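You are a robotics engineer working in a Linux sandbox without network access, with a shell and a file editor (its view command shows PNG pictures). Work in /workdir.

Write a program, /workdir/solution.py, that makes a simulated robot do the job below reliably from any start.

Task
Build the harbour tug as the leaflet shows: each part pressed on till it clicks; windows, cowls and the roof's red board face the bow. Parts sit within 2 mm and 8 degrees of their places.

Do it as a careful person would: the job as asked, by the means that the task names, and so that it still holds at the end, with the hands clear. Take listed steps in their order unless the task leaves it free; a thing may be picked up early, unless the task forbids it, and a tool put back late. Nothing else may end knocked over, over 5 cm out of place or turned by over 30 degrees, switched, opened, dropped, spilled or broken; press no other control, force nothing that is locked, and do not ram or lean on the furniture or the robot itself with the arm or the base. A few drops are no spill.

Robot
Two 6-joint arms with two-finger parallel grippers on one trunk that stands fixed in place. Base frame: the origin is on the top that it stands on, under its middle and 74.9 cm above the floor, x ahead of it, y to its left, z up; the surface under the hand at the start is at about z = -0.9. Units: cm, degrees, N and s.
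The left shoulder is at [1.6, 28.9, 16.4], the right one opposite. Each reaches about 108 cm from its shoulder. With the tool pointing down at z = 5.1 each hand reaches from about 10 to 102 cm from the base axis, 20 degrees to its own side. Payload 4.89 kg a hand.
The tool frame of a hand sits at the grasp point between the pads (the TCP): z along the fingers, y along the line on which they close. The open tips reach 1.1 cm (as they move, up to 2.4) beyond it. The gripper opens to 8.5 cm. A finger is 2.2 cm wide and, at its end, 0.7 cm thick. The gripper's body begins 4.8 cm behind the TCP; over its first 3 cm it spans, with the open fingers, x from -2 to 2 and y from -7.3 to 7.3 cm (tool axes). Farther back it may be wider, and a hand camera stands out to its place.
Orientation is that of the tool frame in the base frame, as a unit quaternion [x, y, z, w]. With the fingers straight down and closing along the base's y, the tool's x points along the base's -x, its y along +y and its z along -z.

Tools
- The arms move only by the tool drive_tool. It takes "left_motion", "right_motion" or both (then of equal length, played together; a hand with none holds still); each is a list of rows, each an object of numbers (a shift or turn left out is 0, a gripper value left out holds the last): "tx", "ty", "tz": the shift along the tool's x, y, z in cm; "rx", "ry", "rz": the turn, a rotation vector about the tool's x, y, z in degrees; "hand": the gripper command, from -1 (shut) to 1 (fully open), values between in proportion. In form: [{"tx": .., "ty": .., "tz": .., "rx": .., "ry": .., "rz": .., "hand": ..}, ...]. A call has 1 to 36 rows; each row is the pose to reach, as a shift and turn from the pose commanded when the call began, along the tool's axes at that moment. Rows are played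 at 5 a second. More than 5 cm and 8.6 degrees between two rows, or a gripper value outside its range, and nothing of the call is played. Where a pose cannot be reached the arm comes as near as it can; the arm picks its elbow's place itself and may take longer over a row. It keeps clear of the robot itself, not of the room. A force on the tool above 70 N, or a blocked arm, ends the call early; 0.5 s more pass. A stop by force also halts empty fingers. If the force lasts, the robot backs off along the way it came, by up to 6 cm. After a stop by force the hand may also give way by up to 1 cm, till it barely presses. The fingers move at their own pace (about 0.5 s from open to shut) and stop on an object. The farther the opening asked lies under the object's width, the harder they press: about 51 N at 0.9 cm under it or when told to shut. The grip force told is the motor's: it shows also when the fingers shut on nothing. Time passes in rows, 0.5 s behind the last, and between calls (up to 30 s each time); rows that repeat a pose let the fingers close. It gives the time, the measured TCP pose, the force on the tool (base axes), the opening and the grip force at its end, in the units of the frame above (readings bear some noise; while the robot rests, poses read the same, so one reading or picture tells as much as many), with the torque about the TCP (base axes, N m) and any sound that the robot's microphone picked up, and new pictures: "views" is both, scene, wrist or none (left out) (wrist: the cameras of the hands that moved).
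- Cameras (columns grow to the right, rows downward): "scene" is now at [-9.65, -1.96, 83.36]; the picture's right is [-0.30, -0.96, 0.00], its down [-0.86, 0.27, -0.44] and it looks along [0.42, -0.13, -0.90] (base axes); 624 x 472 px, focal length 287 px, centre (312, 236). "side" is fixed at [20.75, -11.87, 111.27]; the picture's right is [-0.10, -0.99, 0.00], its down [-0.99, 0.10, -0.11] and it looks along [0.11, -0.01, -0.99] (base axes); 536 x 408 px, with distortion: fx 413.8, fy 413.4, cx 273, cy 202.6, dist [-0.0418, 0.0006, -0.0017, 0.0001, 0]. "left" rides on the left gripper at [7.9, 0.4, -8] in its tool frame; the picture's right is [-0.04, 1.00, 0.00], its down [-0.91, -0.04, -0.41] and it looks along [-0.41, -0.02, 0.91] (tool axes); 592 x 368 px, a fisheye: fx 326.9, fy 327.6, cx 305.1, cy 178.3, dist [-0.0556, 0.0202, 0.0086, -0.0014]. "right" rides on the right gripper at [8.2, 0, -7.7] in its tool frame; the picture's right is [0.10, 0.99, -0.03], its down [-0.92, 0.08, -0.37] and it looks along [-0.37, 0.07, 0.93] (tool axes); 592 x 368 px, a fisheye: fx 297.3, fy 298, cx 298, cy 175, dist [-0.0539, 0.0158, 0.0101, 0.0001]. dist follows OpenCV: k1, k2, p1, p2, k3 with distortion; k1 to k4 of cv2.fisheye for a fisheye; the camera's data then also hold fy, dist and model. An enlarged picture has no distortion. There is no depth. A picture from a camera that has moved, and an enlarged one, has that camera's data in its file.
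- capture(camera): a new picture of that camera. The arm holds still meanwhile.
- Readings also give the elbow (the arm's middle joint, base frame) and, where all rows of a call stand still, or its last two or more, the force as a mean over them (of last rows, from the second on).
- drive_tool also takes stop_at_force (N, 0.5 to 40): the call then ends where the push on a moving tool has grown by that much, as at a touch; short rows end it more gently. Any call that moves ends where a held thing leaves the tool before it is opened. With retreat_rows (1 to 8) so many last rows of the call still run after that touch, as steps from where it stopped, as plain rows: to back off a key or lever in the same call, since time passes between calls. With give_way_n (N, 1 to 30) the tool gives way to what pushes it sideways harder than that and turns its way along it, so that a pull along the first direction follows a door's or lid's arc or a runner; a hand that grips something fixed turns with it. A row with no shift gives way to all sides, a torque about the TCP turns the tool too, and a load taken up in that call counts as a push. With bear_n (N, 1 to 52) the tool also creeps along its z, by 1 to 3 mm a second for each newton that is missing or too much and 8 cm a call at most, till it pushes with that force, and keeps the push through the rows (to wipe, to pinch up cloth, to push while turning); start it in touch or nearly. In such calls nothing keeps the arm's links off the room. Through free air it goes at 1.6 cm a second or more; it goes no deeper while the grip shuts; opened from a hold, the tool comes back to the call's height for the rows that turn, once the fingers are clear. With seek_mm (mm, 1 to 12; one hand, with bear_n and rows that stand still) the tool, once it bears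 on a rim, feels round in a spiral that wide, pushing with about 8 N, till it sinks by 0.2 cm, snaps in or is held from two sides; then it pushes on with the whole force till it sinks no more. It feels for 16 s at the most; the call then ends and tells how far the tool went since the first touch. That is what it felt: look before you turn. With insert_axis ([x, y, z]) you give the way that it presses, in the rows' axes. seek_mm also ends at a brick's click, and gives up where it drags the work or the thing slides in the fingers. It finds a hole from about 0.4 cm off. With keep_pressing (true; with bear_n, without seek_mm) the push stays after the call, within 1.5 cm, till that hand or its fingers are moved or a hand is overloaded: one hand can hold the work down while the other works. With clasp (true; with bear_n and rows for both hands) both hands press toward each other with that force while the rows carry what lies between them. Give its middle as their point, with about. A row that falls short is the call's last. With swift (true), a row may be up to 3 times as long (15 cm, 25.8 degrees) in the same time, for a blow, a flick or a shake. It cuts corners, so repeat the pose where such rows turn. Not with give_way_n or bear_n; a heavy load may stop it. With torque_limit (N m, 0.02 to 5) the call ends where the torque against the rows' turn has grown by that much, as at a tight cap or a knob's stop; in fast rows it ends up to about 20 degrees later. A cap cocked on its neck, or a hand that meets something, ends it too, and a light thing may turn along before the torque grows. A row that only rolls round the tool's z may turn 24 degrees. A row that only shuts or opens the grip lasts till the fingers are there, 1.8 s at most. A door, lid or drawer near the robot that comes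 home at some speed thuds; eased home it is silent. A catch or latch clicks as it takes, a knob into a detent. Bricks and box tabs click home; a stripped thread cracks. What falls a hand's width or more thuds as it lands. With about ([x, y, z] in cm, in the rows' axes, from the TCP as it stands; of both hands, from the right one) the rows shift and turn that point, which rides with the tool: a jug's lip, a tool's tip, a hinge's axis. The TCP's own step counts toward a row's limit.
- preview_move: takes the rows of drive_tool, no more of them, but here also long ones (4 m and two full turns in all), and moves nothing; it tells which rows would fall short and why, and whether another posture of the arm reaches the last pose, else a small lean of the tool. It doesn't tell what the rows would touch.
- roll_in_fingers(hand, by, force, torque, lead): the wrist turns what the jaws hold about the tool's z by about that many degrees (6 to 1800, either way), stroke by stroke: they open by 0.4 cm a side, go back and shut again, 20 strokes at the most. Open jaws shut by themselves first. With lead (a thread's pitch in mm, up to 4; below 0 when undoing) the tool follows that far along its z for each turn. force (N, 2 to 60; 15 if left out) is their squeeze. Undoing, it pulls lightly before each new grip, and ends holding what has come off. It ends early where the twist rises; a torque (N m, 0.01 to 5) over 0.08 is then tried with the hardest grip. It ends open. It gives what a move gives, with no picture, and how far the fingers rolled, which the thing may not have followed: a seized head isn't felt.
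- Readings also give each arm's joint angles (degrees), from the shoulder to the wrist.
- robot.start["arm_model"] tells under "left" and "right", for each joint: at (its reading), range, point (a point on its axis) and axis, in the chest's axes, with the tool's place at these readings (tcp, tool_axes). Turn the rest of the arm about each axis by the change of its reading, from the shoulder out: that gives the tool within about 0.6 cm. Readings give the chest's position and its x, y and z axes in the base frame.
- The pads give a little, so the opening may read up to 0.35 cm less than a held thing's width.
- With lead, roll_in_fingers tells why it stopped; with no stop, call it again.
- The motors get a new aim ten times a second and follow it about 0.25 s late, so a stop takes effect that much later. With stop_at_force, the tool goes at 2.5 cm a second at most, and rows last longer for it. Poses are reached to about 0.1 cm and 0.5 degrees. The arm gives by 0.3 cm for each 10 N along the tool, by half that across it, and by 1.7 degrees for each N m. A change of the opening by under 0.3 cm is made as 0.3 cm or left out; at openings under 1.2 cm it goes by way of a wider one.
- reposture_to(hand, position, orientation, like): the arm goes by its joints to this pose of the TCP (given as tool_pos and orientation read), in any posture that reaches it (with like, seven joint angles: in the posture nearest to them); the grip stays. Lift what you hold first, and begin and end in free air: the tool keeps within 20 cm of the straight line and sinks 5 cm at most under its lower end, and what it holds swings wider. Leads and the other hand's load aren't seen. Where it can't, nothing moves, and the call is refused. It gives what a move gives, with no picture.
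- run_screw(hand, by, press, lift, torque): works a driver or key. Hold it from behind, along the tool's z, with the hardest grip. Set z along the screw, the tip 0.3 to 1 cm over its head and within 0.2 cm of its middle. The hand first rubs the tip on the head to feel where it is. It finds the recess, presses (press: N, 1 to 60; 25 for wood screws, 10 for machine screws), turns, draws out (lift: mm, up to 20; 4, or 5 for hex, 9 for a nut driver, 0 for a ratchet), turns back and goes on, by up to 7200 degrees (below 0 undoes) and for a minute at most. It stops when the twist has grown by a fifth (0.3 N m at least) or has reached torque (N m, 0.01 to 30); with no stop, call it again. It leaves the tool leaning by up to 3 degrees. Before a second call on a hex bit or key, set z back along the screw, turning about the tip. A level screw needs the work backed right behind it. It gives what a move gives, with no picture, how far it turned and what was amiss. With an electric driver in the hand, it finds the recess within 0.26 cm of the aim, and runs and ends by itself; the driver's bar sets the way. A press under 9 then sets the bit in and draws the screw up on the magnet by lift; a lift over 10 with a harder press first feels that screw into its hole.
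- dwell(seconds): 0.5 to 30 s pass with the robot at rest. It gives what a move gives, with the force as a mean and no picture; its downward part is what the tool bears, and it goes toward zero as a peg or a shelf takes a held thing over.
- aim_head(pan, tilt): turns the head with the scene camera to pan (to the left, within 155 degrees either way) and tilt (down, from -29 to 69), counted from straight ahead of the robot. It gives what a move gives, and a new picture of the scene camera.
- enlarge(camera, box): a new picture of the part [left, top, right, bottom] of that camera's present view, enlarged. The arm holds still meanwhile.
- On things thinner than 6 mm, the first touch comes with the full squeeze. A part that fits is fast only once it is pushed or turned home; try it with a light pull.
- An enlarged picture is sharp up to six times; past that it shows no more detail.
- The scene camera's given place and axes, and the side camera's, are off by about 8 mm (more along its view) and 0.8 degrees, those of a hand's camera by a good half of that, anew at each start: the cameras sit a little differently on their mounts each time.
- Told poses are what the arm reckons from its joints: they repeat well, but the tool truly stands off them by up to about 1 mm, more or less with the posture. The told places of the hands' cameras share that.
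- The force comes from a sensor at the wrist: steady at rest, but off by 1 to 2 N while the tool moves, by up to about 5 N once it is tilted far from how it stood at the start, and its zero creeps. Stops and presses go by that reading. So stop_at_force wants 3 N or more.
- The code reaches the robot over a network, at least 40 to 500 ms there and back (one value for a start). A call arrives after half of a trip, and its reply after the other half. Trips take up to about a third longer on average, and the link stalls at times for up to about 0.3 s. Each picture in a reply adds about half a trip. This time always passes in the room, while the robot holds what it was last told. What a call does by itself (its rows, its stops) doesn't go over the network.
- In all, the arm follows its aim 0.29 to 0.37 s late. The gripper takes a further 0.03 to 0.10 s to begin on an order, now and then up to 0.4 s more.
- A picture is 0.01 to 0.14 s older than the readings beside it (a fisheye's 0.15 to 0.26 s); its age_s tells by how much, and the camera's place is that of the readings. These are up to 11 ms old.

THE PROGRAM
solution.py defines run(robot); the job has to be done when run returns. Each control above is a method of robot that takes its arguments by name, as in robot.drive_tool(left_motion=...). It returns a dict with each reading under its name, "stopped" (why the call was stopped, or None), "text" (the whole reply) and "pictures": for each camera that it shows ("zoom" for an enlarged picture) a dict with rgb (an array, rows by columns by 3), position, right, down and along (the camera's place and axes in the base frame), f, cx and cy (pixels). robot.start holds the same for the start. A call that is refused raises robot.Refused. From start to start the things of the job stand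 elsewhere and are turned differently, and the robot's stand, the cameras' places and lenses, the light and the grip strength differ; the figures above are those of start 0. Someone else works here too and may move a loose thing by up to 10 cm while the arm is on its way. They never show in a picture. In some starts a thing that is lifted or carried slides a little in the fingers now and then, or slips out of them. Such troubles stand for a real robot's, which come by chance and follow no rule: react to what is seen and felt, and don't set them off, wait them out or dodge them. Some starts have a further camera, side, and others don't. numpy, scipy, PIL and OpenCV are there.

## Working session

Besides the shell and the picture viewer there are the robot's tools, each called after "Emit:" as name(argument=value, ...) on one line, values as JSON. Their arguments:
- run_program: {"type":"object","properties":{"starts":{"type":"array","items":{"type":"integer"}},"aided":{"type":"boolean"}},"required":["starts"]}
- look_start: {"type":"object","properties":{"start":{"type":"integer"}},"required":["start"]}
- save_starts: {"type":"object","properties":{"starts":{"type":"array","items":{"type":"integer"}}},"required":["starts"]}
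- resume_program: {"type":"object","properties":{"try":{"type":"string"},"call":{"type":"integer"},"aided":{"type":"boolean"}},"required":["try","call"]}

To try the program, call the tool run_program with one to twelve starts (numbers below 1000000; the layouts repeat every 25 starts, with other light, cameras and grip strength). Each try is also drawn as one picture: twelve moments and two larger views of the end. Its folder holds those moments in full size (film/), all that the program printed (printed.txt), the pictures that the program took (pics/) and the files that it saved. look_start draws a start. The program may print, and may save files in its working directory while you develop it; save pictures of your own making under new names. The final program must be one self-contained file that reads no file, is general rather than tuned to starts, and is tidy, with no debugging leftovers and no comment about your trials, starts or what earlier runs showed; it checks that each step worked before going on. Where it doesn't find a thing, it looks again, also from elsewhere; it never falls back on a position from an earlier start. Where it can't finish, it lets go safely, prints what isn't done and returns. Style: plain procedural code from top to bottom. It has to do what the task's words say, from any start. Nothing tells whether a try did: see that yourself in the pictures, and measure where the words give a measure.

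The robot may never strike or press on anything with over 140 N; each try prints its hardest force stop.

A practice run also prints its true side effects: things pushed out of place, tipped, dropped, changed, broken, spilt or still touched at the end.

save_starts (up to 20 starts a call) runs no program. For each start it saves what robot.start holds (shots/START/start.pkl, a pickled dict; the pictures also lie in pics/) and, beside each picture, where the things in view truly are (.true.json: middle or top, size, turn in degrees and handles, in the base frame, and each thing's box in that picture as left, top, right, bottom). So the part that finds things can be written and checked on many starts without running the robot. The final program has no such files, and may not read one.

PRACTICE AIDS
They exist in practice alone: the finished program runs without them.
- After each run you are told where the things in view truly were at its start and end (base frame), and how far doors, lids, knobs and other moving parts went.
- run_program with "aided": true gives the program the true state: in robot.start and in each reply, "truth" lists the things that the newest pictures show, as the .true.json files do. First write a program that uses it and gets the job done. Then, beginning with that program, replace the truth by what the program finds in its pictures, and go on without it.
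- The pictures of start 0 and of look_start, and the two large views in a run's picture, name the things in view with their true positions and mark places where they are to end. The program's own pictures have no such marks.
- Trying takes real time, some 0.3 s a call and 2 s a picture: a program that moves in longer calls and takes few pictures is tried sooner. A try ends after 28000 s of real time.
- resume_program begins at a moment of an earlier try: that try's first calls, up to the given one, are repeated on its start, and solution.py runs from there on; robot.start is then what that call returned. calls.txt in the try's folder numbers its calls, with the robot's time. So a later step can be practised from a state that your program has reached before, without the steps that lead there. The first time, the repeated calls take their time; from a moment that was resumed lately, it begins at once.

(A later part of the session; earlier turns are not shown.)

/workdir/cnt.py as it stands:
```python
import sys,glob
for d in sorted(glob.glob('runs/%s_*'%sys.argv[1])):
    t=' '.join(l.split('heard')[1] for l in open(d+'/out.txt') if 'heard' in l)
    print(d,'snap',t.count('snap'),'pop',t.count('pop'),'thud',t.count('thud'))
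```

Emit:
run_program(starts=[128,129,130,131,135,137,140,146,150,151,152,158])

```text
start 128: the program ran to its end; ended at 1860 s after 885 calls; force stops 0; side effects: none; picture: runs/038_start128/film.png
truly, at the start (base frame, cm): deckhouse middle [43.0, -2.4, 2.2], turned 77.0 degrees; towing winch middle [48.7, 27.6, 2.0], turned 51.0 degrees; engine hatch middle [41.2, -14.3, 1.4], turned 91.0 degrees; lifeboat middle [54.2, 42.7, 0.8], turned 149.0 degrees; anchor windlass middle [47.8, -39.2, 0.6], turned -6.0 degrees; wheelhouse middle [34.5, -47.6, 1.9], turned 100.0 degrees; wheelhouse roof middle [21.5, -29.5, 1.3], turned -127.0 degrees; signal mast middle [39.3, 20.8, 1.0], turned -152.0 degrees; roof beacon middle [42.9, -48.2, 0.4], turned -179.0 degrees; smokestack middle [36.5, 43.6, 1.2], turned -150.0 degrees; smokestack crown middle [35.0, 37.5, 1.2], turned -95.0 degrees; bollard middle [47.7, 16.5, 1.2], turned 44.0 degrees; bollard middle [30.1, 35.4, 1.2], turned -89.0 degrees; bollard middle [27.7, -40.6, 1.2], turned -24.0 degrees; life raft middle [25.5, 40.5, 1.2], turned -124.0 degrees; life raft middle [14.5, -24.8, 0.4], turned -127.0 degrees
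truly, at the end (base frame, cm): deckhouse middle [28.1, -4.4, 6.3], turned -95.0 degrees; towing winch middle [28.9, 5.7, 6.2], turned 85.0 degrees; engine hatch middle [29.2, 10.1, 5.6], turned 85.0 degrees; lifeboat middle [29.2, 10.1, 7.1], turned 85.0 degrees; anchor windlass middle [27.3, -14.7, 5.9], turned 85.0 degrees; wheelhouse middle [27.7, -9.0, 9.1], turned -94.0 degrees; wheelhouse roof middle [27.7, -9.0, 11.0], turned -94.0 degrees; signal mast middle [27.8, -7.5, 15.4], turned 86.0 degrees; roof beacon middle [27.6, -10.4, 12.4], turned -108.0 degrees; smokestack middle [28.2, -3.3, 9.7], turned -104.0 degrees; smokestack crown middle [28.2, -3.3, 12.0], turned 172.0 degrees; bollard middle [31.4, 13.9, 5.8], turned 147.0 degrees; bollard middle [27.7, 14.2, 5.8], turned 176.0 degrees; bollard middle [27.0, -18.2, 5.8], turned -113.0 degrees; life raft middle [24.0, 0.3, 5.8], turned -95.0 degrees; life raft middle [32.8, -0.4, 5.8], turned 86.0 degrees
Trying again: the cowl slipped out of the fingers.
The tug is built.

start 129: the program ran to its end; ended at 2111 s after 986 calls; force stops 0; side effects: none; picture: runs/038_start129/film.png
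truly, at the start (base frame, cm): deckhouse middle [40.7, 10.2, 1.8], turned 77.0 degrees; towing winch middle [39.4, -5.9, 1.6], turned 165.0 degrees; engine hatch middle [37.0, 29.4, 1.0], turned -139.0 degrees; lifeboat middle [18.9, 47.1, 1.2], turned 58.0 degrees; anchor windlass middle [28.5, -26.0, 1.0], turned 54.0 degrees; wheelhouse middle [45.9, -18.5, 1.8], turned 87.0 degrees; wheelhouse roof middle [3.5, -14.9, 0.1], turned -152.0 degrees; signal mast middle [26.9, 45.1, 0.6], turned 31.0 degrees; roof beacon middle [21.3, -30.9, 0.8], turned -56.0 degrees; smokestack middle [16.6, 53.5, 0.7], turned 159.0 degrees; smokestack crown middle [19.2, 41.4, 0.7], turned -179.0 degrees; bollard middle [25.8, 33.5, 0.8], turned -175.0 degrees; bollard middle [48.7, 44.7, -0.1], turned -1.0 degrees; bollard middle [16.0, -29.3, -0.1], turned 0.0 degrees; life raft middle [16.2, 25.9, -0.1], turned -115.0 degrees; life raft middle [16.9, 5.1, -0.1], turned 127.0 degrees
truly, at the end (base frame, cm): deckhouse middle [27.3, 5.9, 5.9], turned -88.0 degrees; towing winch middle [27.0, 16.0, 5.7], turned 92.0 degrees; engine hatch middle [26.8, 20.4, 5.1], turned 92.0 degrees; lifeboat middle [26.8, 20.4, 6.6], turned 92.0 degrees; anchor windlass middle [27.6, -4.2, 5.4], turned -89.0 degrees; wheelhouse middle [27.4, 1.4, 8.6], turned -88.0 degrees; wheelhouse roof middle [27.4, 1.4, 10.5], turned -88.0 degrees; signal mast middle [27.4, 2.9, 14.8], turned -88.0 degrees; roof beacon middle [27.5, 0.0, 11.9], turned -3.0 degrees; smokestack middle [27.3, 7.1, 9.2], turned -106.0 degrees; smokestack crown middle [27.3, 7.1, 11.5], turned -164.0 degrees; bollard middle [27.7, -7.7, 5.3], turned 13.0 degrees; bollard middle [28.6, 24.3, 5.3], turned 132.0 degrees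; bollard middle [24.8, 24.2, 5.3], turned 124.0 degrees; life raft middle [22.8, 10.2, 5.4], turned -88.0 degrees; life raft middle [31.5, 10.4, 5.4], turned 92.0 degrees
Trying again: the hull cannot be measured.
Trying again: the red light slipped out of the fingers.
The tug is built.

start 130: the program ran to its end; ended at 1851 s after 802 calls; force stops 0; side effects: none; picture: runs/038_start130/film.png
truly, at the start (base frame, cm): deckhouse middle [41.0, 6.3, 2.3], turned 78.0 degrees; towing winch middle [38.2, -8.5, 2.2], turned -74.0 degrees; engine hatch middle [28.9, 29.3, 1.6], turned 15.0 degrees; lifeboat middle [21.5, 44.8, 1.8], turned -59.0 degrees; anchor windlass middle [14.4, -30.8, 0.7], turned 80.0 degrees; wheelhouse middle [32.1, -41.5, 1.4], turned 176.0 degrees; wheelhouse roof middle [19.0, -24.6, 1.5], turned 45.0 degrees; signal mast middle [46.2, 40.9, 1.1], turned -32.0 degrees; roof beacon middle [41.0, -39.9, 0.5], turned 0.0 degrees; smokestack middle [35.7, 49.1, 1.2], turned 44.0 degrees; smokestack crown middle [36.3, 36.1, 1.3], turned -65.0 degrees; bollard middle [21.8, 38.1, 1.4], turned 136.0 degrees; bollard middle [38.2, 50.1, 0.5], turned 35.0 degrees; bollard middle [23.6, -43.2, 0.5], turned 164.0 degrees; life raft middle [19.7, 39.7, 1.4], turned -27.0 degrees; life raft middle [34.4, -20.3, 1.4], turned -124.0 degrees
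truly, at the end (base frame, cm): deckhouse middle [26.8, 3.2, 6.3], turned -91.0 degrees; towing winch middle [27.0, 12.9, 6.1], turned 89.0 degrees; engine hatch middle [27.1, 17.2, 5.6], turned 89.0 degrees; lifeboat middle [27.1, 17.2, 7.0], turned -91.0 degrees; anchor windlass middle [26.6, -6.7, 5.9], turned 89.0 degrees; wheelhouse middle [26.7, -1.2, 8.9], turned -91.0 degrees; wheelhouse roof middle [26.7, -1.2, 10.8], turned -91.0 degrees; signal mast middle [26.7, 0.3, 15.0], turned 89.0 degrees; roof beacon middle [26.7, -2.6, 12.1], turned -51.0 degrees; smokestack middle [26.8, 4.3, 9.5], turned 142.0 degrees; smokestack crown middle [26.8, 4.3, 11.7], turned 103.0 degrees; bollard middle [29.0, 21.0, 5.8], turned 131.0 degrees; bollard middle [25.4, 21.0, 5.8], turned 143.0 degrees; bollard middle [26.5, -10.1, 5.8], turned -5.0 degrees; life raft middle [22.6, 7.5, 5.8], turned -91.0 degrees; life raft middle [31.1, 7.4, 5.8], turned 89.0 degrees
Trying again: the roof slipped out of the fingers.
The tug is built.

start 131: the program ran to its end; ended at 1752 s after 761 calls; force stops 0; side effects: none; picture: runs/038_start131/film.png
truly, at the start (base frame, cm): deckhouse middle [42.7, -1.5, 1.7], turned 80.0 degrees; towing winch middle [39.9, 30.9, 1.6], turned -17.0 degrees; engine hatch middle [43.7, -15.5, 1.0], turned 66.0 degrees; lifeboat middle [60.7, 30.6, 0.3], turned 110.0 degrees; anchor windlass middle [20.4, -31.4, 0.6], turned -178.0 degrees; wheelhouse middle [26.5, -41.2, 1.7], turned 54.0 degrees; wheelhouse roof middle [41.8, -48.6, 0.6], turned 26.0 degrees; signal mast middle [31.6, 19.9, 0.6], turned -28.0 degrees; roof beacon middle [19.0, -37.4, -0.1], turned 139.0 degrees; smokestack middle [37.5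, 43.1, 0.7], turned -53.0 degrees; smokestack crown middle [22.8, 20.9, 0.7], turned 13.0 degrees; bollard middle [43.9, 16.5, 0.8], turned 42.0 degrees; bollard middle [36.9, -28.2, 0.8], turned -163.0 degrees; bollard middle [39.7, -30.3, 0.8], turned 11.0 degrees; life raft middle [28.3, 35.1, 0.8], turned -138.0 degrees; life raft middle [25.3, -50.7, -0.1], turned 98.0 degrees
truly, at the end (base frame, cm): deckhouse middle [29.6, -5.6, 5.7], turned -89.0 degrees; towing winch middle [29.4, 4.0, 5.5], turned -89.0 degrees; engine hatch middle [29.3, 8.2, 5.0], turned 91.0 degrees; lifeboat middle [29.3, 8.2, 6.4], turned -89.0 degrees; anchor windlass middle [29.8, -15.4, 5.2], turned -89.0 degrees; wheelhouse middle [29.7, -10.0, 8.3], turned -89.0 degrees; wheelhouse roof middle [29.7, -10.0, 10.1], turned -89.0 degrees; signal mast middle [29.6, -8.5, 14.3], turned 91.0 degrees; roof beacon middle [29.7, -11.4, 11.4], turned -92.0 degrees; smokestack middle [29.5, -4.5, 8.9], turned -95.0 degrees; smokestack crown middle [29.5, -4.5, 11.1], turned 11.0 degrees; bollard middle [27.4, 11.9, 5.1], turned 162.0 degrees; bollard middle [31.0, 12.0, 5.1], turned 130.0 degrees; bollard middle [29.9, -18.8, 5.1], turned -5.0 degrees; life raft middle [33.7, -1.3, 5.2], turned 91.0 degrees; life raft middle [25.3, -1.5, 5.2], turned -89.0 degrees
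Trying again: the fingers did not close on the bollard.
The tug is built.

start 135: the program ran to its end; ended at 1812 s after 800 calls; force stops 0; side effects: none; picture: runs/038_start135/film.png
truly, at the start (base frame, cm): deckhouse middle [45.6, 4.0, 2.1], turned 75.0 degrees; towing winch middle [36.4, 29.6, 2.0], turned 145.0 degrees; engine hatch middle [44.9, -8.4, 1.4], turned 117.0 degrees; lifeboat middle [47.6, 16.3, 1.6], turned 109.0 degrees; anchor windlass middle [49.5, -28.6, 0.5], turned 59.0 degrees; wheelhouse middle [38.4, -48.2, 1.3], turned 9.0 degrees; wheelhouse roof middle [20.3, -35.9, 1.2], turned -165.0 degrees; signal mast middle [37.4, 44.7, 0.8], turned 84.0 degrees; roof beacon middle [32.3, -40.0, 0.3], turned -153.0 degrees; smokestack middle [49.0, 50.4, 1.1], turned -17.0 degrees; smokestack crown middle [57.4, 27.2, 0.2], turned 87.0 degrees; bollard middle [49.4, 46.0, 0.3], turned 72.0 degrees; bollard middle [43.5, 26.0, 1.2], turned 164.0 degrees; bollard middle [40.3, -24.8, 1.2], turned -146.0 degrees; life raft middle [20.0, 8.3, 0.3], turned -93.0 degrees; life raft middle [28.3, -27.9, 1.2], turned -33.0 degrees
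truly, at the end (base frame, cm): deckhouse middle [30.6, 2.7, 6.2], turned -97.0 degrees; towing winch middle [31.8, 12.8, 6.1], turned 83.0 degrees; engine hatch middle [32.3, 17.2, 5.5], turned -97.0 degrees; lifeboat middle [32.3, 17.2, 7.0], turned -97.0 degrees; anchor windlass middle [29.4, -7.4, 5.8], turned 83.0 degrees; wheelhouse middle [30.1, -1.8, 9.0], turned -97.0 degrees; wheelhouse roof middle [30.1, -1.8, 10.9], turned -97.0 degrees; signal mast middle [30.3, -0.3, 15.3], turned 83.0 degrees; roof beacon middle [29.9, -3.2, 12.3], turned -51.0 degrees; smokestack middle [30.7, 3.9, 9.6], turned -96.0 degrees; smokestack crown middle [30.7, 3.9, 11.9], turned 93.0 degrees; bollard middle [34.6, 20.8, 5.7], turned 160.0 degrees; bollard middle [29.0, -10.9, 5.7], turned -4.0 degrees; bollard middle [30.9, 21.3, 5.7], turned 130.0 degrees; life raft middle [35.5, 6.6, 5.7], turned 83.0 degrees; life raft middle [26.7, 7.6, 5.7], turned -97.0 degrees
Trying again: the cowl does not sit well between the fingers.
The tug is built.

start 137: the program ran to its end; ended at 1531 s after 746 calls; force stops 0; side effects: none; picture: runs/038_start137/film.png
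truly, at the start (base frame, cm): deckhouse middle [42.7, 1.0, 1.8], turned -79.0 degrees; towing winch middle [48.4, 30.7, 1.6], turned 95.0 degrees; engine hatch middle [41.6, -15.0, 1.0], turned -58.0 degrees; lifeboat middle [28.4, 23.9, 1.2], turned 39.0 degrees; anchor windlass middle [17.2, -21.0, 0.2], turned -13.0 degrees; wheelhouse middle [23.7, -36.2, 1.8], turned -82.0 degrees; wheelhouse roof middle [23.0, -42.7, 0.9], turned -11.0 degrees; signal mast middle [25.6, 48.2, -0.3], turned 86.0 degrees; roof beacon middle [48.5, -25.5, 0.8], turned 100.0 degrees; smokestack middle [17.1, 33.7, 0.7], turned 133.0 degrees; smokestack crown middle [47.7, 46.9, -0.1], turned -12.0 degrees; bollard middle [28.4, 34.2, 0.8], turned -40.0 degrees; bollard middle [31.3, 30.0, 0.8], turned 9.0 degrees; bollard middle [42.6, -40.8, 0.8], turned -95.0 degrees; life raft middle [44.4, 23.6, 0.8], turned 53.0 degrees; life raft middle [32.7, -37.0, 0.8], turned 149.0 degrees
truly, at the end (base frame, cm): deckhouse middle [29.2, -2.0, 5.8], turned -90.0 degrees; towing winch middle [29.2, 7.9, 5.7], turned 90.0 degrees; engine hatch middle [29.1, 12.3, 5.1], turned 90.0 degrees; lifeboat middle [29.1, 12.3, 6.6], turned 90.0 degrees; anchor windlass middle [29.3, -12.1, 5.4], turned 91.0 degrees; wheelhouse middle [29.2, -6.5, 8.5], turned -90.0 degrees; wheelhouse roof middle [29.2, -6.5, 10.4], turned -90.0 degrees; signal mast middle [29.2, -5.0, 14.7], turned 90.0 degrees; roof beacon middle [29.2, -7.9, 11.8], turned -15.0 degrees; smokestack middle [29.2, -0.9, 9.1], turned -22.0 degrees; smokestack crown middle [29.2, -0.9, 11.4], turned -169.0 degrees; bollard middle [29.3, -15.5, 5.3], turned 40.0 degrees; bollard middle [27.3, 16.1, 5.3], turned 176.0 degrees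; bollard middle [31.0, 16.2, 5.3], turned -124.0 degrees; life raft middle [33.5, 2.4, 5.3], turned 91.0 degrees; life raft middle [24.8, 2.3, 5.3], turned -89.0 degrees
The tug is built.

start 140: the program ran to its end; ended at 1842 s after 843 calls; force stops 0; side effects: none; picture: runs/038_start140/film.png
truly, at the start (base frame, cm): deckhouse middle [41.8, -2.3, 1.7], turned -82.0 degrees; towing winch middle [43.5, 14.4, 1.5], turned 147.0 degrees; engine hatch middle [42.5, -16.9, 0.9], turned 69.0 degrees; lifeboat middle [43.9, 22.3, 1.1], turned -135.0 degrees; anchor windlass middle [33.6, -28.0, 0.9], turned 117.0 degrees; wheelhouse middle [46.4, -28.1, 1.7], turned -4.0 degrees; wheelhouse roof middle [26.2, -30.5, 0.8], turned -133.0 degrees; signal mast middle [37.2, 39.1, 0.3], turned 40.0 degrees; roof beacon middle [41.9, -32.3, 0.7], turned 175.0 degrees; smokestack middle [52.9, 34.8, 0.6], turned -144.0 degrees; smokestack crown middle [46.4, 36.4, 0.4], turned -83.0 degrees; bollard middle [39.3, 16.5, 0.7], turned -93.0 degrees; bollard middle [46.8, 42.0, -0.1], turned -67.0 degrees; bollard middle [41.7, -21.1, 0.7], turned -130.0 degrees; life raft middle [19.2, 40.4, -0.1], turned -164.0 degrees; life raft middle [15.5, -24.9, -0.1], turned -70.0 degrees
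truly, at the end (base frame, cm): deckhouse middle [27.6, -4.9, 5.9], turned -87.0 degrees; towing winch middle [27.2, 5.3, 5.7], turned -87.0 degrees; engine hatch middle [27.0, 9.7, 5.1], turned -87.0 degrees; lifeboat middle [27.0, 9.7, 6.6], turned -87.0 degrees; anchor windlass middle [28.1, -15.2, 5.4], turned 93.0 degrees; wheelhouse middle [27.8, -9.5, 8.6], turned -87.0 degrees; wheelhouse roof middle [27.8, -9.5, 10.6], turned -87.0 degrees; signal mast middle [27.8, -8.0, 15.0], turned 92.0 degrees; roof beacon middle [27.9, -10.9, 12.0], turned -41.0 degrees; smokestack middle [27.6, -3.7, 9.2], turned 140.0 degrees; smokestack crown middle [27.6, -3.7, 11.6], turned -172.0 degrees; bollard middle [28.7, 13.8, 5.3], turned -137.0 degrees; bollard middle [24.9, 13.6, 5.3], turned -175.0 degrees; bollard middle [28.2, -18.8, 5.3], turned -10.0 degrees; life raft middle [23.0, -0.7, 5.3], turned -87.0 degrees; life raft middle [31.9, -0.3, 5.3], turned -88.0 degrees
Trying again: the life raft slipped out of the fingers.
The tug is built.

start 146: the program ran to its end; ended at 1878 s after 840 calls; force stops 0; side effects: none; picture: runs/038_start146/film.png
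truly, at the start (base frame, cm): deckhouse middle [45.7, 4.9, 1.4], turned 81.0 degrees; towing winch middle [27.2, 32.1, 1.3], turned 67.0 degrees; engine hatch middle [48.2, -8.8, 0.7], turned -18.0 degrees; lifeboat middle [67.3, 34.0, 0.1], turned 130.0 degrees; anchor windlass middle [46.1, -24.1, 0.7], turned 53.0 degrees; wheelhouse middle [18.9, -7.8, 0.6], turned -1.0 degrees; wheelhouse roof middle [47.8, -39.1, 0.3], turned -67.0 degrees; signal mast middle [35.7, 41.9, 0.3], turned -12.0 degrees; roof beacon middle [43.8, -14.9, 0.5], turned 123.0 degrees; smokestack middle [43.7, 17.8, 1.2], turned -152.0 degrees; smokestack crown middle [31.0, 53.6, -0.4], turned -118.0 degrees; bollard middle [49.4, 52.6, -0.3], turned -16.0 degrees; bollard middle [18.4, 40.7, -0.3], turned 166.0 degrees; bollard middle [36.0, -21.4, 0.5], turned -60.0 degrees; life raft middle [19.6, 26.5, -0.3], turned 70.0 degrees; life raft middle [19.7, -23.7, -0.3], turned 87.0 degrees
truly, at the end (base frame, cm): deckhouse middle [30.7, 4.0, 5.3], turned -91.0 degrees; towing winch middle [30.9, 13.5, 5.2], turned -92.0 degrees; engine hatch middle [31.0, 17.7, 4.6], turned -91.0 degrees; lifeboat middle [31.0, 17.7, 6.0], turned -92.0 degrees; anchor windlass middle [30.4, -5.6, 4.9], turned -92.0 degrees; wheelhouse middle [30.6, -0.2, 7.9], turned -91.0 degrees; wheelhouse roof middle [30.6, -0.2, 9.7], turned -92.0 degrees; signal mast middle [30.6, 1.1, 13.8], turned -92.0 degrees; roof beacon middle [30.5, -1.6, 11.0], turned 28.0 degrees; smokestack middle [30.7, 5.1, 8.5], turned -45.0 degrees; smokestack crown middle [30.7, 5.1, 10.7], turned -17.0 degrees; bollard middle [29.3, 21.4, 4.8], turned -179.0 degrees; bollard middle [32.8, 21.4, 4.8], turned 105.0 degrees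; bollard middle [30.3, -8.9, 4.8], turned -117.0 degrees; life raft middle [34.9, 8.1, 4.8], turned 88.0 degrees; life raft middle [26.6, 8.3, 4.8], turned -91.0 degrees
Trying again: the hull cannot be measured.
Trying again: there is no way to grasp the green light.
The tug is built.

start 150: the program ran to its end; ended at 1646 s after 702 calls; force stops 0; side effects: none; picture: runs/038_start150/film.png
truly, at the start (base frame, cm): deckhouse middle [45.7, -10.1, 1.6], turned 90.0 degrees; towing winch middle [44.0, 1.1, 1.5], turned -19.0 degrees; engine hatch middle [44.8, -21.5, 0.9], turned -90.0 degrees; lifeboat middle [16.0, 23.3, 0.2], turned -96.0 degrees; anchor windlass middle [41.8, -44.5, 0.9], turned 127.0 degrees; wheelhouse middle [18.5, -52.6, 0.7], turned 163.0 degrees; wheelhouse roof middle [48.1, -38.4, 0.8], turned 2.0 degrees; signal mast middle [55.9, 19.3, -0.4], turned 80.0 degrees; roof beacon middle [30.4, -48.5, 0.7], turned -159.0 degrees; smokestack middle [43.9, 30.2, 1.4], turned -85.0 degrees; smokestack crown middle [31.6, 28.2, 0.6], turned 159.0 degrees; bollard middle [20.8, 32.7, -0.2], turned -64.0 degrees; bollard middle [27.5, 20.8, 0.7], turned -72.0 degrees; bollard middle [49.8, -33.4, 0.7], turned -179.0 degrees; life raft middle [33.8, 19.6, 0.7], turned 85.0 degrees; life raft middle [25.1, -48.7, 0.7], turned 45.0 degrees
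truly, at the end (base frame, cm): deckhouse middle [31.3, -12.1, 5.8], turned -90.0 degrees; towing winch middle [31.2, -2.0, 5.6], turned -90.0 degrees; engine hatch middle [31.2, 2.4, 5.0], turned -90.0 degrees; lifeboat middle [31.2, 2.4, 6.5], turned -90.0 degrees; anchor windlass middle [31.4, -22.4, 5.3], turned -90.0 degrees; wheelhouse middle [31.3, -16.7, 8.5], turned -90.0 degrees; wheelhouse roof middle [31.3, -16.7, 10.4], turned -90.0 degrees; signal mast middle [31.3, -15.2, 14.8], turned 90.0 degrees; roof beacon middle [31.4, -18.1, 11.8], turned -28.0 degrees; smokestack middle [31.3, -11.0, 9.1], turned -78.0 degrees; smokestack crown middle [31.3, -11.0, 11.4], turned -68.0 degrees; bollard middle [33.0, 6.3, 5.2], turned 134.0 degrees; bollard middle [31.4, -25.9, 5.2], turned -57.0 degrees; bollard middle [29.3, 6.3, 5.2], turned -178.0 degrees; life raft middle [35.7, -7.7, 5.3], turned 91.0 degrees; life raft middle [26.9, -7.8, 5.3], turned -89.0 degrees
The tug is built.

start 151: the program ran to its end; ended at 1670 s after 823 calls; force stops 0; side effects: none; picture: runs/038_start151/film.png
truly, at the start (base frame, cm): deckhouse middle [43.4, 3.4, 1.9], turned 93.0 degrees; towing winch middle [44.9, 33.6, 1.8], turned 170.0 degrees; engine hatch middle [40.1, -8.0, 1.2], turned 19.0 degrees; lifeboat middle [55.7, 34.8, 0.5], turned 158.0 degrees; anchor windlass middle [22.1, -39.7, 0.3], turned 80.0 degrees; wheelhouse middle [25.3, -20.9, 1.9], turned -117.0 degrees; wheelhouse roof middle [32.0, -47.2, 0.3], turned -52.0 degrees; signal mast middle [39.6, 37.5, 0.8], turned 32.0 degrees; roof beacon middle [23.7, -32.1, 1.0], turned -57.0 degrees; smokestack middle [22.1, 34.0, 1.8], turned -85.0 degrees; smokestack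 crown middle [50.4, 51.2, 0.1], turned 98.0 degrees; bollard middle [17.1, 46.2, 0.1], turned 51.0 degrees; bollard middle [47.7, 29.4, 1.0], turned 26.0 degrees; bollard middle [42.2, -28.7, 1.0], turned -126.0 degrees; life raft middle [40.8, 21.7, 1.0], turned -62.0 degrees; life raft middle [29.7, -38.6, 0.1], turned -58.0 degrees
truly, at the end (base frame, cm): deckhouse middle [28.1, 3.3, 6.0], turned -93.0 degrees; towing winch middle [28.6, 13.2, 5.9], turned -93.0 degrees; engine hatch middle [28.8, 17.5, 5.3], turned -93.0 degrees; lifeboat middle [28.8, 17.5, 6.7], turned 87.0 degrees; anchor windlass middle [27.5, -6.7, 5.6], turned 87.0 degrees; wheelhouse middle [27.8, -1.1, 8.7], turned -93.0 degrees; wheelhouse roof middle [27.8, -1.1, 10.6], turned -93.0 degrees; signal mast middle [27.9, 0.3, 14.8], turned 88.0 degrees; roof beacon middle [27.8, -2.5, 11.9], turned 79.0 degrees; smokestack middle [28.1, 4.5, 9.3], turned -112.0 degrees; smokestack crown middle [28.1, 4.5, 11.5], turned -178.0 degrees; bollard middle [27.2, 21.5, 5.5], turned 180.0 degrees; bollard middle [30.8, 21.3, 5.5], turned 167.0 degrees; bollard middle [27.4, -10.1, 5.5], turned -12.0 degrees; life raft middle [32.6, 7.4, 5.5], turned 87.0 degrees; life raft middle [24.0, 7.9, 5.5], turned -93.0 degrees
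The tug is built.

start 152: the program ran to its end; ended at 1705 s after 770 calls; force stops 0; side effects: none; picture: runs/038_start152/film.png
truly, at the start (base frame, cm): deckhouse middle [40.7, 3.8, 2.1], turned 95.0 degrees; towing winch middle [41.6, 32.2, 1.9], turned -8.0 degrees; engine hatch middle [41.8, -8.9, 1.3], turned -164.0 degrees; lifeboat middle [47.3, 41.0, 1.1], turned 124.0 degrees; anchor windlass middle [20.9, -41.1, 0.4], turned 26.0 degrees; wheelhouse middle [30.5, -21.1, 2.1], turned -173.0 degrees; wheelhouse roof middle [43.9, -34.4, 1.2], turned 100.0 degrees; signal mast middle [34.5, 50.3, 0.0], turned -124.0 degrees; roof beacon middle [46.8, -23.3, 0.2], turned -86.0 degrees; smokestack middle [20.7, 34.6, 1.9], turned 172.0 degrees; smokestack crown middle [39.0, 43.8, 1.0], turned 109.0 degrees; bollard middle [17.8, 44.5, 1.1], turned 32.0 degrees; bollard middle [44.0, 51.2, 0.3], turned -16.0 degrees; bollard middle [12.9, -26.9, 0.3], turned 155.0 degrees; life raft middle [38.9, 51.3, 0.3], turned -81.0 degrees; life raft middle [26.2, -41.5, 0.3], turned 84.0 degrees
truly, at the end (base frame, cm): deckhouse middle [25.6, 1.7, 6.3], turned -90.0 degrees; towing winch middle [25.6, 12.0, 6.1], turned -90.0 degrees; engine hatch middle [25.6, 16.5, 5.5], turned -90.0 degrees; lifeboat middle [25.6, 16.5, 7.0], turned -90.0 degrees; anchor windlass middle [25.5, -8.7, 5.8], turned 91.0 degrees; wheelhouse middle [25.5, -2.9, 9.1], turned -90.0 degrees; wheelhouse roof middle [25.5, -2.9, 11.0], turned -90.0 degrees; signal mast middle [25.6, -1.4, 15.4], turned -90.0 degrees; roof beacon middle [25.5, -4.4, 12.4], turned -120.0 degrees; smokestack middle [25.6, 2.9, 9.7], turned -99.0 degrees; smokestack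 crown middle [25.6, 2.9, 12.0], turned 109.0 degrees; bollard middle [27.5, 20.5, 5.7], turned 166.0 degrees; bollard middle [23.7, 20.5, 5.7], turned -178.0 degrees; bollard middle [25.5, -12.3, 5.7], turned -12.0 degrees; life raft middle [30.1, 6.1, 5.7], turned 90.0 degrees; life raft middle [21.1, 6.2, 5.7], turned -90.0 degrees
The tug is built.

start 158: the program ran to its end; ended at 1588 s after 748 calls; force stops 0; side effects: none; picture: runs/038_start158/film.png
truly, at the start (base frame, cm): deckhouse middle [41.8, 1.6, 2.3], turned 88.0 degrees; towing winch middle [40.2, 42.3, 2.2], turned 128.0 degrees; engine hatch middle [39.3, -11.7, 1.6], turned 6.0 degrees; lifeboat middle [23.7, 31.5, 1.8], turned 105.0 degrees; anchor windlass middle [42.8, -28.5, 1.6], turned -156.0 degrees; wheelhouse middle [19.2, -31.2, 2.3], turned 75.0 degrees; wheelhouse roof middle [25.7, -30.1, 1.5], turned 89.0 degrees; signal mast middle [28.6, 44.2, 1.0], turned 44.0 degrees; roof beacon middle [31.0, -41.9, 0.5], turned -109.0 degrees; smokestack middle [37.6, 50.5, 1.2], turned 137.0 degrees; smokestack crown middle [18.1, 38.1, 1.3], turned 70.0 degrees; bollard middle [19.0, 42.9, 1.4], turned -53.0 degrees; bollard middle [43.4, 47.8, 0.5], turned 180.0 degrees; bollard middle [46.2, -37.1, 1.4], turned -58.0 degrees; life raft middle [40.8, 12.4, 1.4], turned 124.0 degrees; life raft middle [26.6, -44.7, 0.5], turned -5.0 degrees
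truly, at the end (base frame, cm): deckhouse middle [27.1, 0.1, 6.5], turned -89.0 degrees; towing winch middle [26.8, 10.3, 6.4], turned 91.0 degrees; engine hatch middle [26.7, 14.8, 5.8], turned 91.0 degrees; lifeboat middle [26.7, 14.8, 7.3], turned 91.0 degrees; anchor windlass middle [27.3, -10.3, 6.1], turned 91.0 degrees; wheelhouse middle [27.2, -4.5, 9.3], turned -89.0 degrees; wheelhouse roof middle [27.2, -4.5, 11.3], turned -89.0 degrees; signal mast middle [27.1, -3.0, 15.7], turned -88.0 degrees; roof beacon middle [27.2, -6.0, 12.7], turned -100.0 degrees; smokestack middle [27.0, 1.2, 9.9], turned -100.0 degrees; smokestack crown middle [27.0, 1.2, 12.3], turned -120.0 degrees; bollard middle [28.6, 18.8, 6.0], turned 125.0 degrees; bollard middle [24.8, 18.7, 6.0], turned 173.0 degrees; bollard middle [27.4, -13.9, 6.0], turned -55.0 degrees; life raft middle [31.4, 4.6, 6.0], turned 91.0 degrees; life raft middle [22.5, 4.4, 6.0], turned 91.0 degrees
Trying again: something is in the way of grasping the roof.
The tug is built.
```

```bash
cd /workdir && ls && python cnt.py 038 && cat src/i_look.py
```

```text
__pycache__
ba.py
ba2.py
base.py
bites.pkl
bites2.pkl
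cases.json
cnt.py
d7.pkl
dev0.py
dev1.py
dev2.py
dump.py
ed.py
ex.py
ex2.py
ex3.py
ex4.py
ex5.py
exbase.py
f.sh
fitkit.py
keep
kin.py
kit0.py
kitfit.pkl
lib.py
mk.sh
mkx.py
mock.py
ov.py
p0.txt
pics
pops.py
runs
shots
showlog.py
sm.py
solution.py
src
start0
t1.py
t10.py
t11.py
t12.py
t13.py
t14.py
t15.py
t16.py
t17.py
t18.py
t19.py
t2.py
t20.py
t21.py
t22.py
t23.py
t24.py
t25.py
t26.py
t27.py
t28.py
t29.py
t3.py
t30.py
t31.py
t32.py
t33.py
t34.py
t35.py
t36.py
t37.py
t38.py
t39.py
t4.py
t40.py
t41.py
t42.py
t43.py
t44.py
t45.py
t46.py
t47.py
t48.py
t49.py
t5.py
t6.py
t7.py
t8.py
t9.py
tints0.pkl
tints1.pkl
util.py
vw.py
x1.py
x2.py
x3.py
x4.py
x5.py
x6.py
x7.py
x8.py
x9.py
xs.py
runs/038_start128 snap 20 pop 0 thud 0
runs/038_start129 snap 20 pop 0 thud 0
runs/038_start130 snap 20 pop 0 thud 0
runs/038_start131 snap 20 pop 0 thud 0
runs/038_start135 snap 20 pop 0 thud 0
runs/038_start137 snap 20 pop 0 thud 0
runs/038_start140 snap 20 pop 0 thud 0
runs/038_start146 snap 20 pop 0 thud 0
runs/038_start150 snap 20 pop 0 thud 0
runs/038_start151 snap 20 pop 0 thud 0
runs/038_start152 snap 20 pop 0 thud 0
runs/038_start158 snap 20 pop 0 thud 0
# ---------------------------------------------------------------- looking

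GAZE = turn(Y, -15)


def camera_pose(picture):
    axes = Rotation.from_matrix(np.c_[picture['right'], picture['down'], picture['along']]).as_matrix()
    return pose(axes, picture['position'])


def photograph(hand, target, radius):
    """An enlarged picture, by the hand's camera, of a ball round the target."""
    lens = world.robot.start['pictures'][hand]
    local = spot(inv(tool(hand) @ world.mount[hand] @ world.mount_error[hand]), target)
    size = np.array(lens['rgb'].shape[1::-1])
    half = np.clip(lens['f'] * np.arctan(radius / norm(local)), 20, size.min() / 2)
    middle = (lens['cx'], lens['cy']) + lens['f'] * np.radians(angle(local, Z)) * unit(local[:2])
    middle = np.clip(middle, half, size - half)
    picture = world.robot.enlarge(camera=hand, box=np.r_[middle - half, middle + half].round().tolist())['pictures']['zoom']
    told = camera_pose(picture)
    return Record(rgb=picture['rgb'], f=picture['f'], centre=np.array([picture['cx'], picture['cy']]) - .5, told=told,
                  pose=told @ world.mount_error[hand], blurs={}, hand=hand, tool=told @ inv(world.mount[hand]),
                  opening=opening(hand), joints={h: joints(h) for h in SIDE})


def is_in_sight(hand, q, eye, target, radius, fixed):
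    """Whether neither the room nor the arms stand between a camera and its target."""
    ray = target + np.linspace(radius / 2, norm(eye - target) - 8, 30)[:, None] * unit(eye - target)
    balls = [ball_middles(h, link_frames(h, angles)) for h, angles in ((hand, q), (OTHER[hand], world.rest[OTHER[hand]]))]
    fixed = np.concatenate([TRUNK, fixed])
    fixed = fixed[point_gaps(target, fixed) > radius / 2 - 3]
    return point_gaps(ray, fixed).min() > .4 and all((cdist(ray, b) > BALLS[:, 4] + 1).all() for b in balls)


def look(hand, target, radius, distance=22., tilt=0., unlike=(), twist=0.):
    """Takes the hand's camera to where it sees the target, and takes a picture.

    It keeps near the given distance and tilt from straight above. It looks from another side than the
    views in unlike did and, as far as twist asks, is turned differently from them.
    """
    use(hand)
    grid = np.array(list(product(range(0, 360, 30), (1, 13, 25, 37, 49), range(0, 360, 30), (.8, 1, 1.25, 1.6))), float)
    bearing, lean, roll, stretch = grid.T
    eyes = shift(target) @ turn(Z, bearing) @ turn(Y, lean) @ turn(Z, roll) @ shift(distance * stretch[:, None] * Z) @ DOWN
    q = joints_for(hand, eyes @ inv(shift(world.mount[hand][:3, 3]) @ GAZE))
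    cost = np.abs(lean - tilt) / 20 + 4 * np.abs(stretch - 1) + np.abs(q - joints(hand)).max(1) / 120 + np.abs(q[:, 4] - 90) / 100
    for view in unlike:
        cost += 3 * np.maximum(1 - angle(eyes[:, :3, 3] - target, view.pose[:3, 3] - target) / 45, 0)
        cost += twist * np.maximum(1 - angle(eyes[:, :3, 1], view.tool[:3, 1]) / 70, 0)
    order = np.argsort(cost)[:np.isfinite(cost).sum()]
    fixed, failures = obstacles(), 0
    width = None if world.held else FULL_OPENING
    for first in range(0, len(order), 80):
        batch = order[first:first + 80]
        for k in batch[clearance(hand, q[batch], load_boxes(hand, width), fixed) > 2]:
            if failures < 4 and is_in_sight(hand, q[k], eyes[k, :3, 3], target, radius, fixed):
                try:
                    travel(hand, q[k], width)
                    return photograph(hand, target, radius)
                except NoWay:
                    failures += 1
    return None


def nearer_hand(point):
    return 'left' if point[1] > 0 else 'right'


def ground_map(view, low, high, height, density):
    """The picture as laid on a level plane, with x along the columns, and which of it the picture covers."""
    x, y = np.meshgrid(*(np.arange(a, b, 1 / density) for a, b in zip(low, high)))
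    at = pixels(view, np.stack([x, y, 0 * x + height], -1))
    smooth = cv2.GaussianBlur(view.rgb, (0, 0), max(.35 * view.f / (view.pose[2, 3] - height) / density, .3))
    return sample(smooth, at).astype(np.float32), ((at > 0) & (at < np.array(view.rgb.shape[1::-1]) - 1)).all(-1)


# ---------------------------------------------------------------- the hull, and the cameras' true places

def model_boat():
    """Models of the boat as far as it is built: all of it, its body, and the pegs and parts that stand on the body."""
    fittings = HULL_PEGS + [(colour, points + seat.pose[:3, 3] / world.scale) for seat in world.seats if seat.filled
                            for colour, points in KIT[seat.kind][0] + KIT[seat.kind][1] if colour != 'hole']
    world.hull_model = build_model(hull_solids() + fittings, world.scale, .3)
    world.body_model = build_model(hull_solids(), world.scale, 5)
    world.peg_model = build_model(fittings, world.scale)
    world.hull_boxes = hull_boxes()


def box_cover(boxes):
    """Boxes as something that can hide edges: a list of shapes with their poses."""
    faces = inv(boxes)[:, :3]
    planes = np.concatenate([faces, -faces], 1).reshape(-1, 4) - (0, 0, 0, 1)
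    return [(Record(planes=planes, first_plane=np.arange(0, len(planes), 6)), np.eye(4))]


def hand_cover(view):
    """What hides things from a hand's camera: the fingers, and the part between them."""
    cover = box_cover(view.tool @ finger_boxes(view.opening, view.opening))
    if world.held and world.held.hand == view.hand:
        cover.append((world.kit[world.held.kind], view.tool @ world.held.pose))
    return cover


def boat_cover():
    return [(world.body_model, world.hull), (world.peg_model, world.hull)]


def spot_hull(view, height):
    """The hull's rough pose, from where the bright line of its rail shows best."""
    low, density, half = np.array([0, -50]), 3, 63
    image, seen = ground_map(view, low, (65, 50), height + RAIL_HEIGHT, density)
    ridges = cv2.morphologyEx(np.log(image.min(2) + 10), cv2.MORPH_TOPHAT, np.ones((5, 5))) * seen
    ridges = np.pad(cv2.GaussianBlur(np.minimum(ridges, .7), (0, 0), .8), half)
    outline = np.c_[np.vstack([RAIL, RAIL[::-1] * (1, -1)]), np.zeros(2 * len(RAIL))]
    best = (-np.inf, None)
    for yaw, size in product(np.arange(0, 360, 3.), (.92, .96, 1, 1.04)):
        drawing = np.zeros((2 * half + 1, 2 * half + 1), np.float32)
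        corners = carry(turn(Z, yaw), outline)[:, :2] * size * density + half
        cv2.polylines(drawing, [(corners * 16).astype(np.int32)], True, 1, shift=4)
        match = cv2.matchTemplate(ridges, (drawing - cv2.GaussianBlur(drawing, (0, 0), 2.5)) / drawing.sum(), cv2.TM_CCORR)
        _, merit, _, place = cv2.minMaxLoc(match)
        if merit > best[0]:
            eye, seen_at = view.pose[:3, 3], np.r_[low + np.divide(place, density), height]
            best = merit, shift(eye + (seen_at - eye) * world.scale / size) @ turn(Z, yaw)
    return best[1]


def find_hull(hand):
    """The hull's rough pose, as seen from high above."""
    views = []
    for tilt, y in ((13, 0), (25, 8), (25, -8), (37, 0)):
        view = look(hand, np.array([32., y, 4]), 28, 42, tilt, views)
        if view:
            views.append(view)
            T, support = fit_edges(world.hull_model, spot_hull(view, world.hull[2, 3]), [view],
                                   (.5, .5, 1, .003, .003, .03), (1.2, .7, .4))
            if support > .55:
                return T
    raise Trouble('the hull is not to be seen')


def fit_pegs(view, doubt):
    """The hull's pose as one picture shows it, and the support for it."""
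    fits, cover = [], hand_cover(view)
    for reaches in ((), (doubt, .3), (2 * doubt, doubt, .4)):
        T, _ = fit_edges(world.hull_model, world.hull, [view], (doubt, doubt, doubt, .005, .005, .03 * doubt), reaches, cover)
        fits.append(fit_edges(world.peg_model, T, [view], (.1, .1, .2, .005, .005, .005), (.25, .12),
                              cover + [(world.body_model, T)]))
    return max(fits, key=lambda fit: fit[1])


def match_pegs(view, doubt):
    """Points on the pegs' edges, each with the line in the picture on which it is seen."""
    view.pose = view.told @ world.mount_error[view.hand]
    T, support = fit_pegs(view, doubt)
    if support < .5:
        return None
    edges = trace(world.peg_model, T, view, .12, [(world.body_model, T)])
    place, merit = nearest_edges(edges.strength, np.zeros(len(edges.at)), 2)
    return Record(view=view, points=world.peg_model.edge[edges.index] / world.scale, across=edges.across,
                  at=edges.at + edges.across * (place * edges.pitch)[:, None], weight=np.sqrt(150 * merit / merit.sum()))


def adjust(matches, touches, guess):
    """Solves for the hull's pose, the kit's scale and the errors of both cameras' mounts.

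    Each arm, and each of its postures, is allowed a small shift of its own.
    """
    hands, origin = list(SIDE), np.zeros(3)
    slack = np.r_[3, 3, 3, .001, .001, .05, .04, np.tile([.5, .5, 1, .01, .01, .01, .04, .04, .04], 2),
                  np.full(3 * len(matches), .025)]

    def unpack(x):
        x = x * slack
        arms = dict(zip(hands, x[7:25].reshape(2, 9)))
        return nudge(x[:6], guess[:3, 3]) @ guess, .98 + x[6], arms, x[25:].reshape(-1, 3)

    def misfit(x):
        hull, scale, arms, postures = unpack(x)
        errors = [x]
        for match, posture in zip(matches, postures):
            arm = arms[match.view.hand]
            camera = shift(arm[6:] + posture) @ match.view.told @ nudge(arm[:6], origin)
            off = ((to_pixels(match.view, carry(inv(camera) @ hull, match.points * scale)) - match.at) * match.across).sum(1)
            errors.append(off * match.weight)
        errors.append([(height + arms[hand][8] - hull[2, 3] - PEG * scale) / .025 for hand, height in touches.items()])
        return np.concatenate(errors)

    world.hull, world.scale, arms, _ = unpack(least_squares(misfit, np.zeros(len(slack)), method='lm').x)
    world.mount_error = {hand: nudge(arms[hand][:6], origin) for hand in hands}
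    model_boat()


def touch_deck(hand):
    """The height of the largest peg's top, as the shut fingers feel it."""
    top = spot(world.hull, np.array([2, 0, PEG]) * world.scale)
    above = shift(top + (tip_reach(0) + 2) * Z) @ DOWN
    travel(hand, joints_for(hand, above), 0)
    if slide(hand, shift(-4 * Z) @ above, .12, stop_at_force=4):
        raise Trouble('the deck is not where it seemed to be')
    drive(hand, [tool(hand)] * 5, bear_n=3)
    height = tool(hand)[2, 3] - tip_reach(0)
    slide(hand, shift(2 * Z) @ above)
    return height


def calibrate():
    """Measures the hull from several sides with each hand's camera, and by touch."""
    guess = levelled(world.hull, shift(world.hull[:3, 3]))
    matches, touches = [], {}
    for hand in SIDE:
        views, found = [], 0
        for x, distance, tilt in 2 * [(-7, 28, 13), (8, 24, 13), (-11, 21, 37), (9, 21, 37), (-6, 18, 25), (-10, 24, 37)]:
            view = look(hand, spot(world.hull, x * X), .32 * distance, distance, tilt, views[-4:], twist=3)
            match = view and match_pegs(view, .9 if found < 3 else .4)
            views += [view] if view else []
            if match:
                matches.append(match)
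                found += 1
                if found == 4:
                    touches[hand] = touch_deck(hand)
                adjust(matches, touches, guess)
            if found == 6:
                break
        if found < 4:
            raise Trouble('the pegs on the deck are not to be seen')
        world.grey[hand] = peg_grey(views)
    adjust([match for match in (match_pegs(old.view, .3) for old in matches) if match], touches, guess)


def track_hull(hand):
    """Measures anew where the hull stands."""
    known = world.hull
    for _ in range(3):
        views = [view for view in (look(hand, spot(world.hull, x * X), 9, 27, 13) for x in (-8, 8)) if view]
        if views:
            T = levelled(max((fit_pegs(view, .9) for view in views), key=lambda fit: fit[1])[0], known)
            T, support = fit_edges(world.peg_model, T, views, (.2, .2, .02, 1e-4, 1e-4, .01), (.3, .15), [(world.body_model, T)])
            if support > .5:
                world.hull = levelled(T, known)
                return
        world.hull = levelled(find_hull(hand), known)
    raise Trouble('the hull cannot be measured')
```

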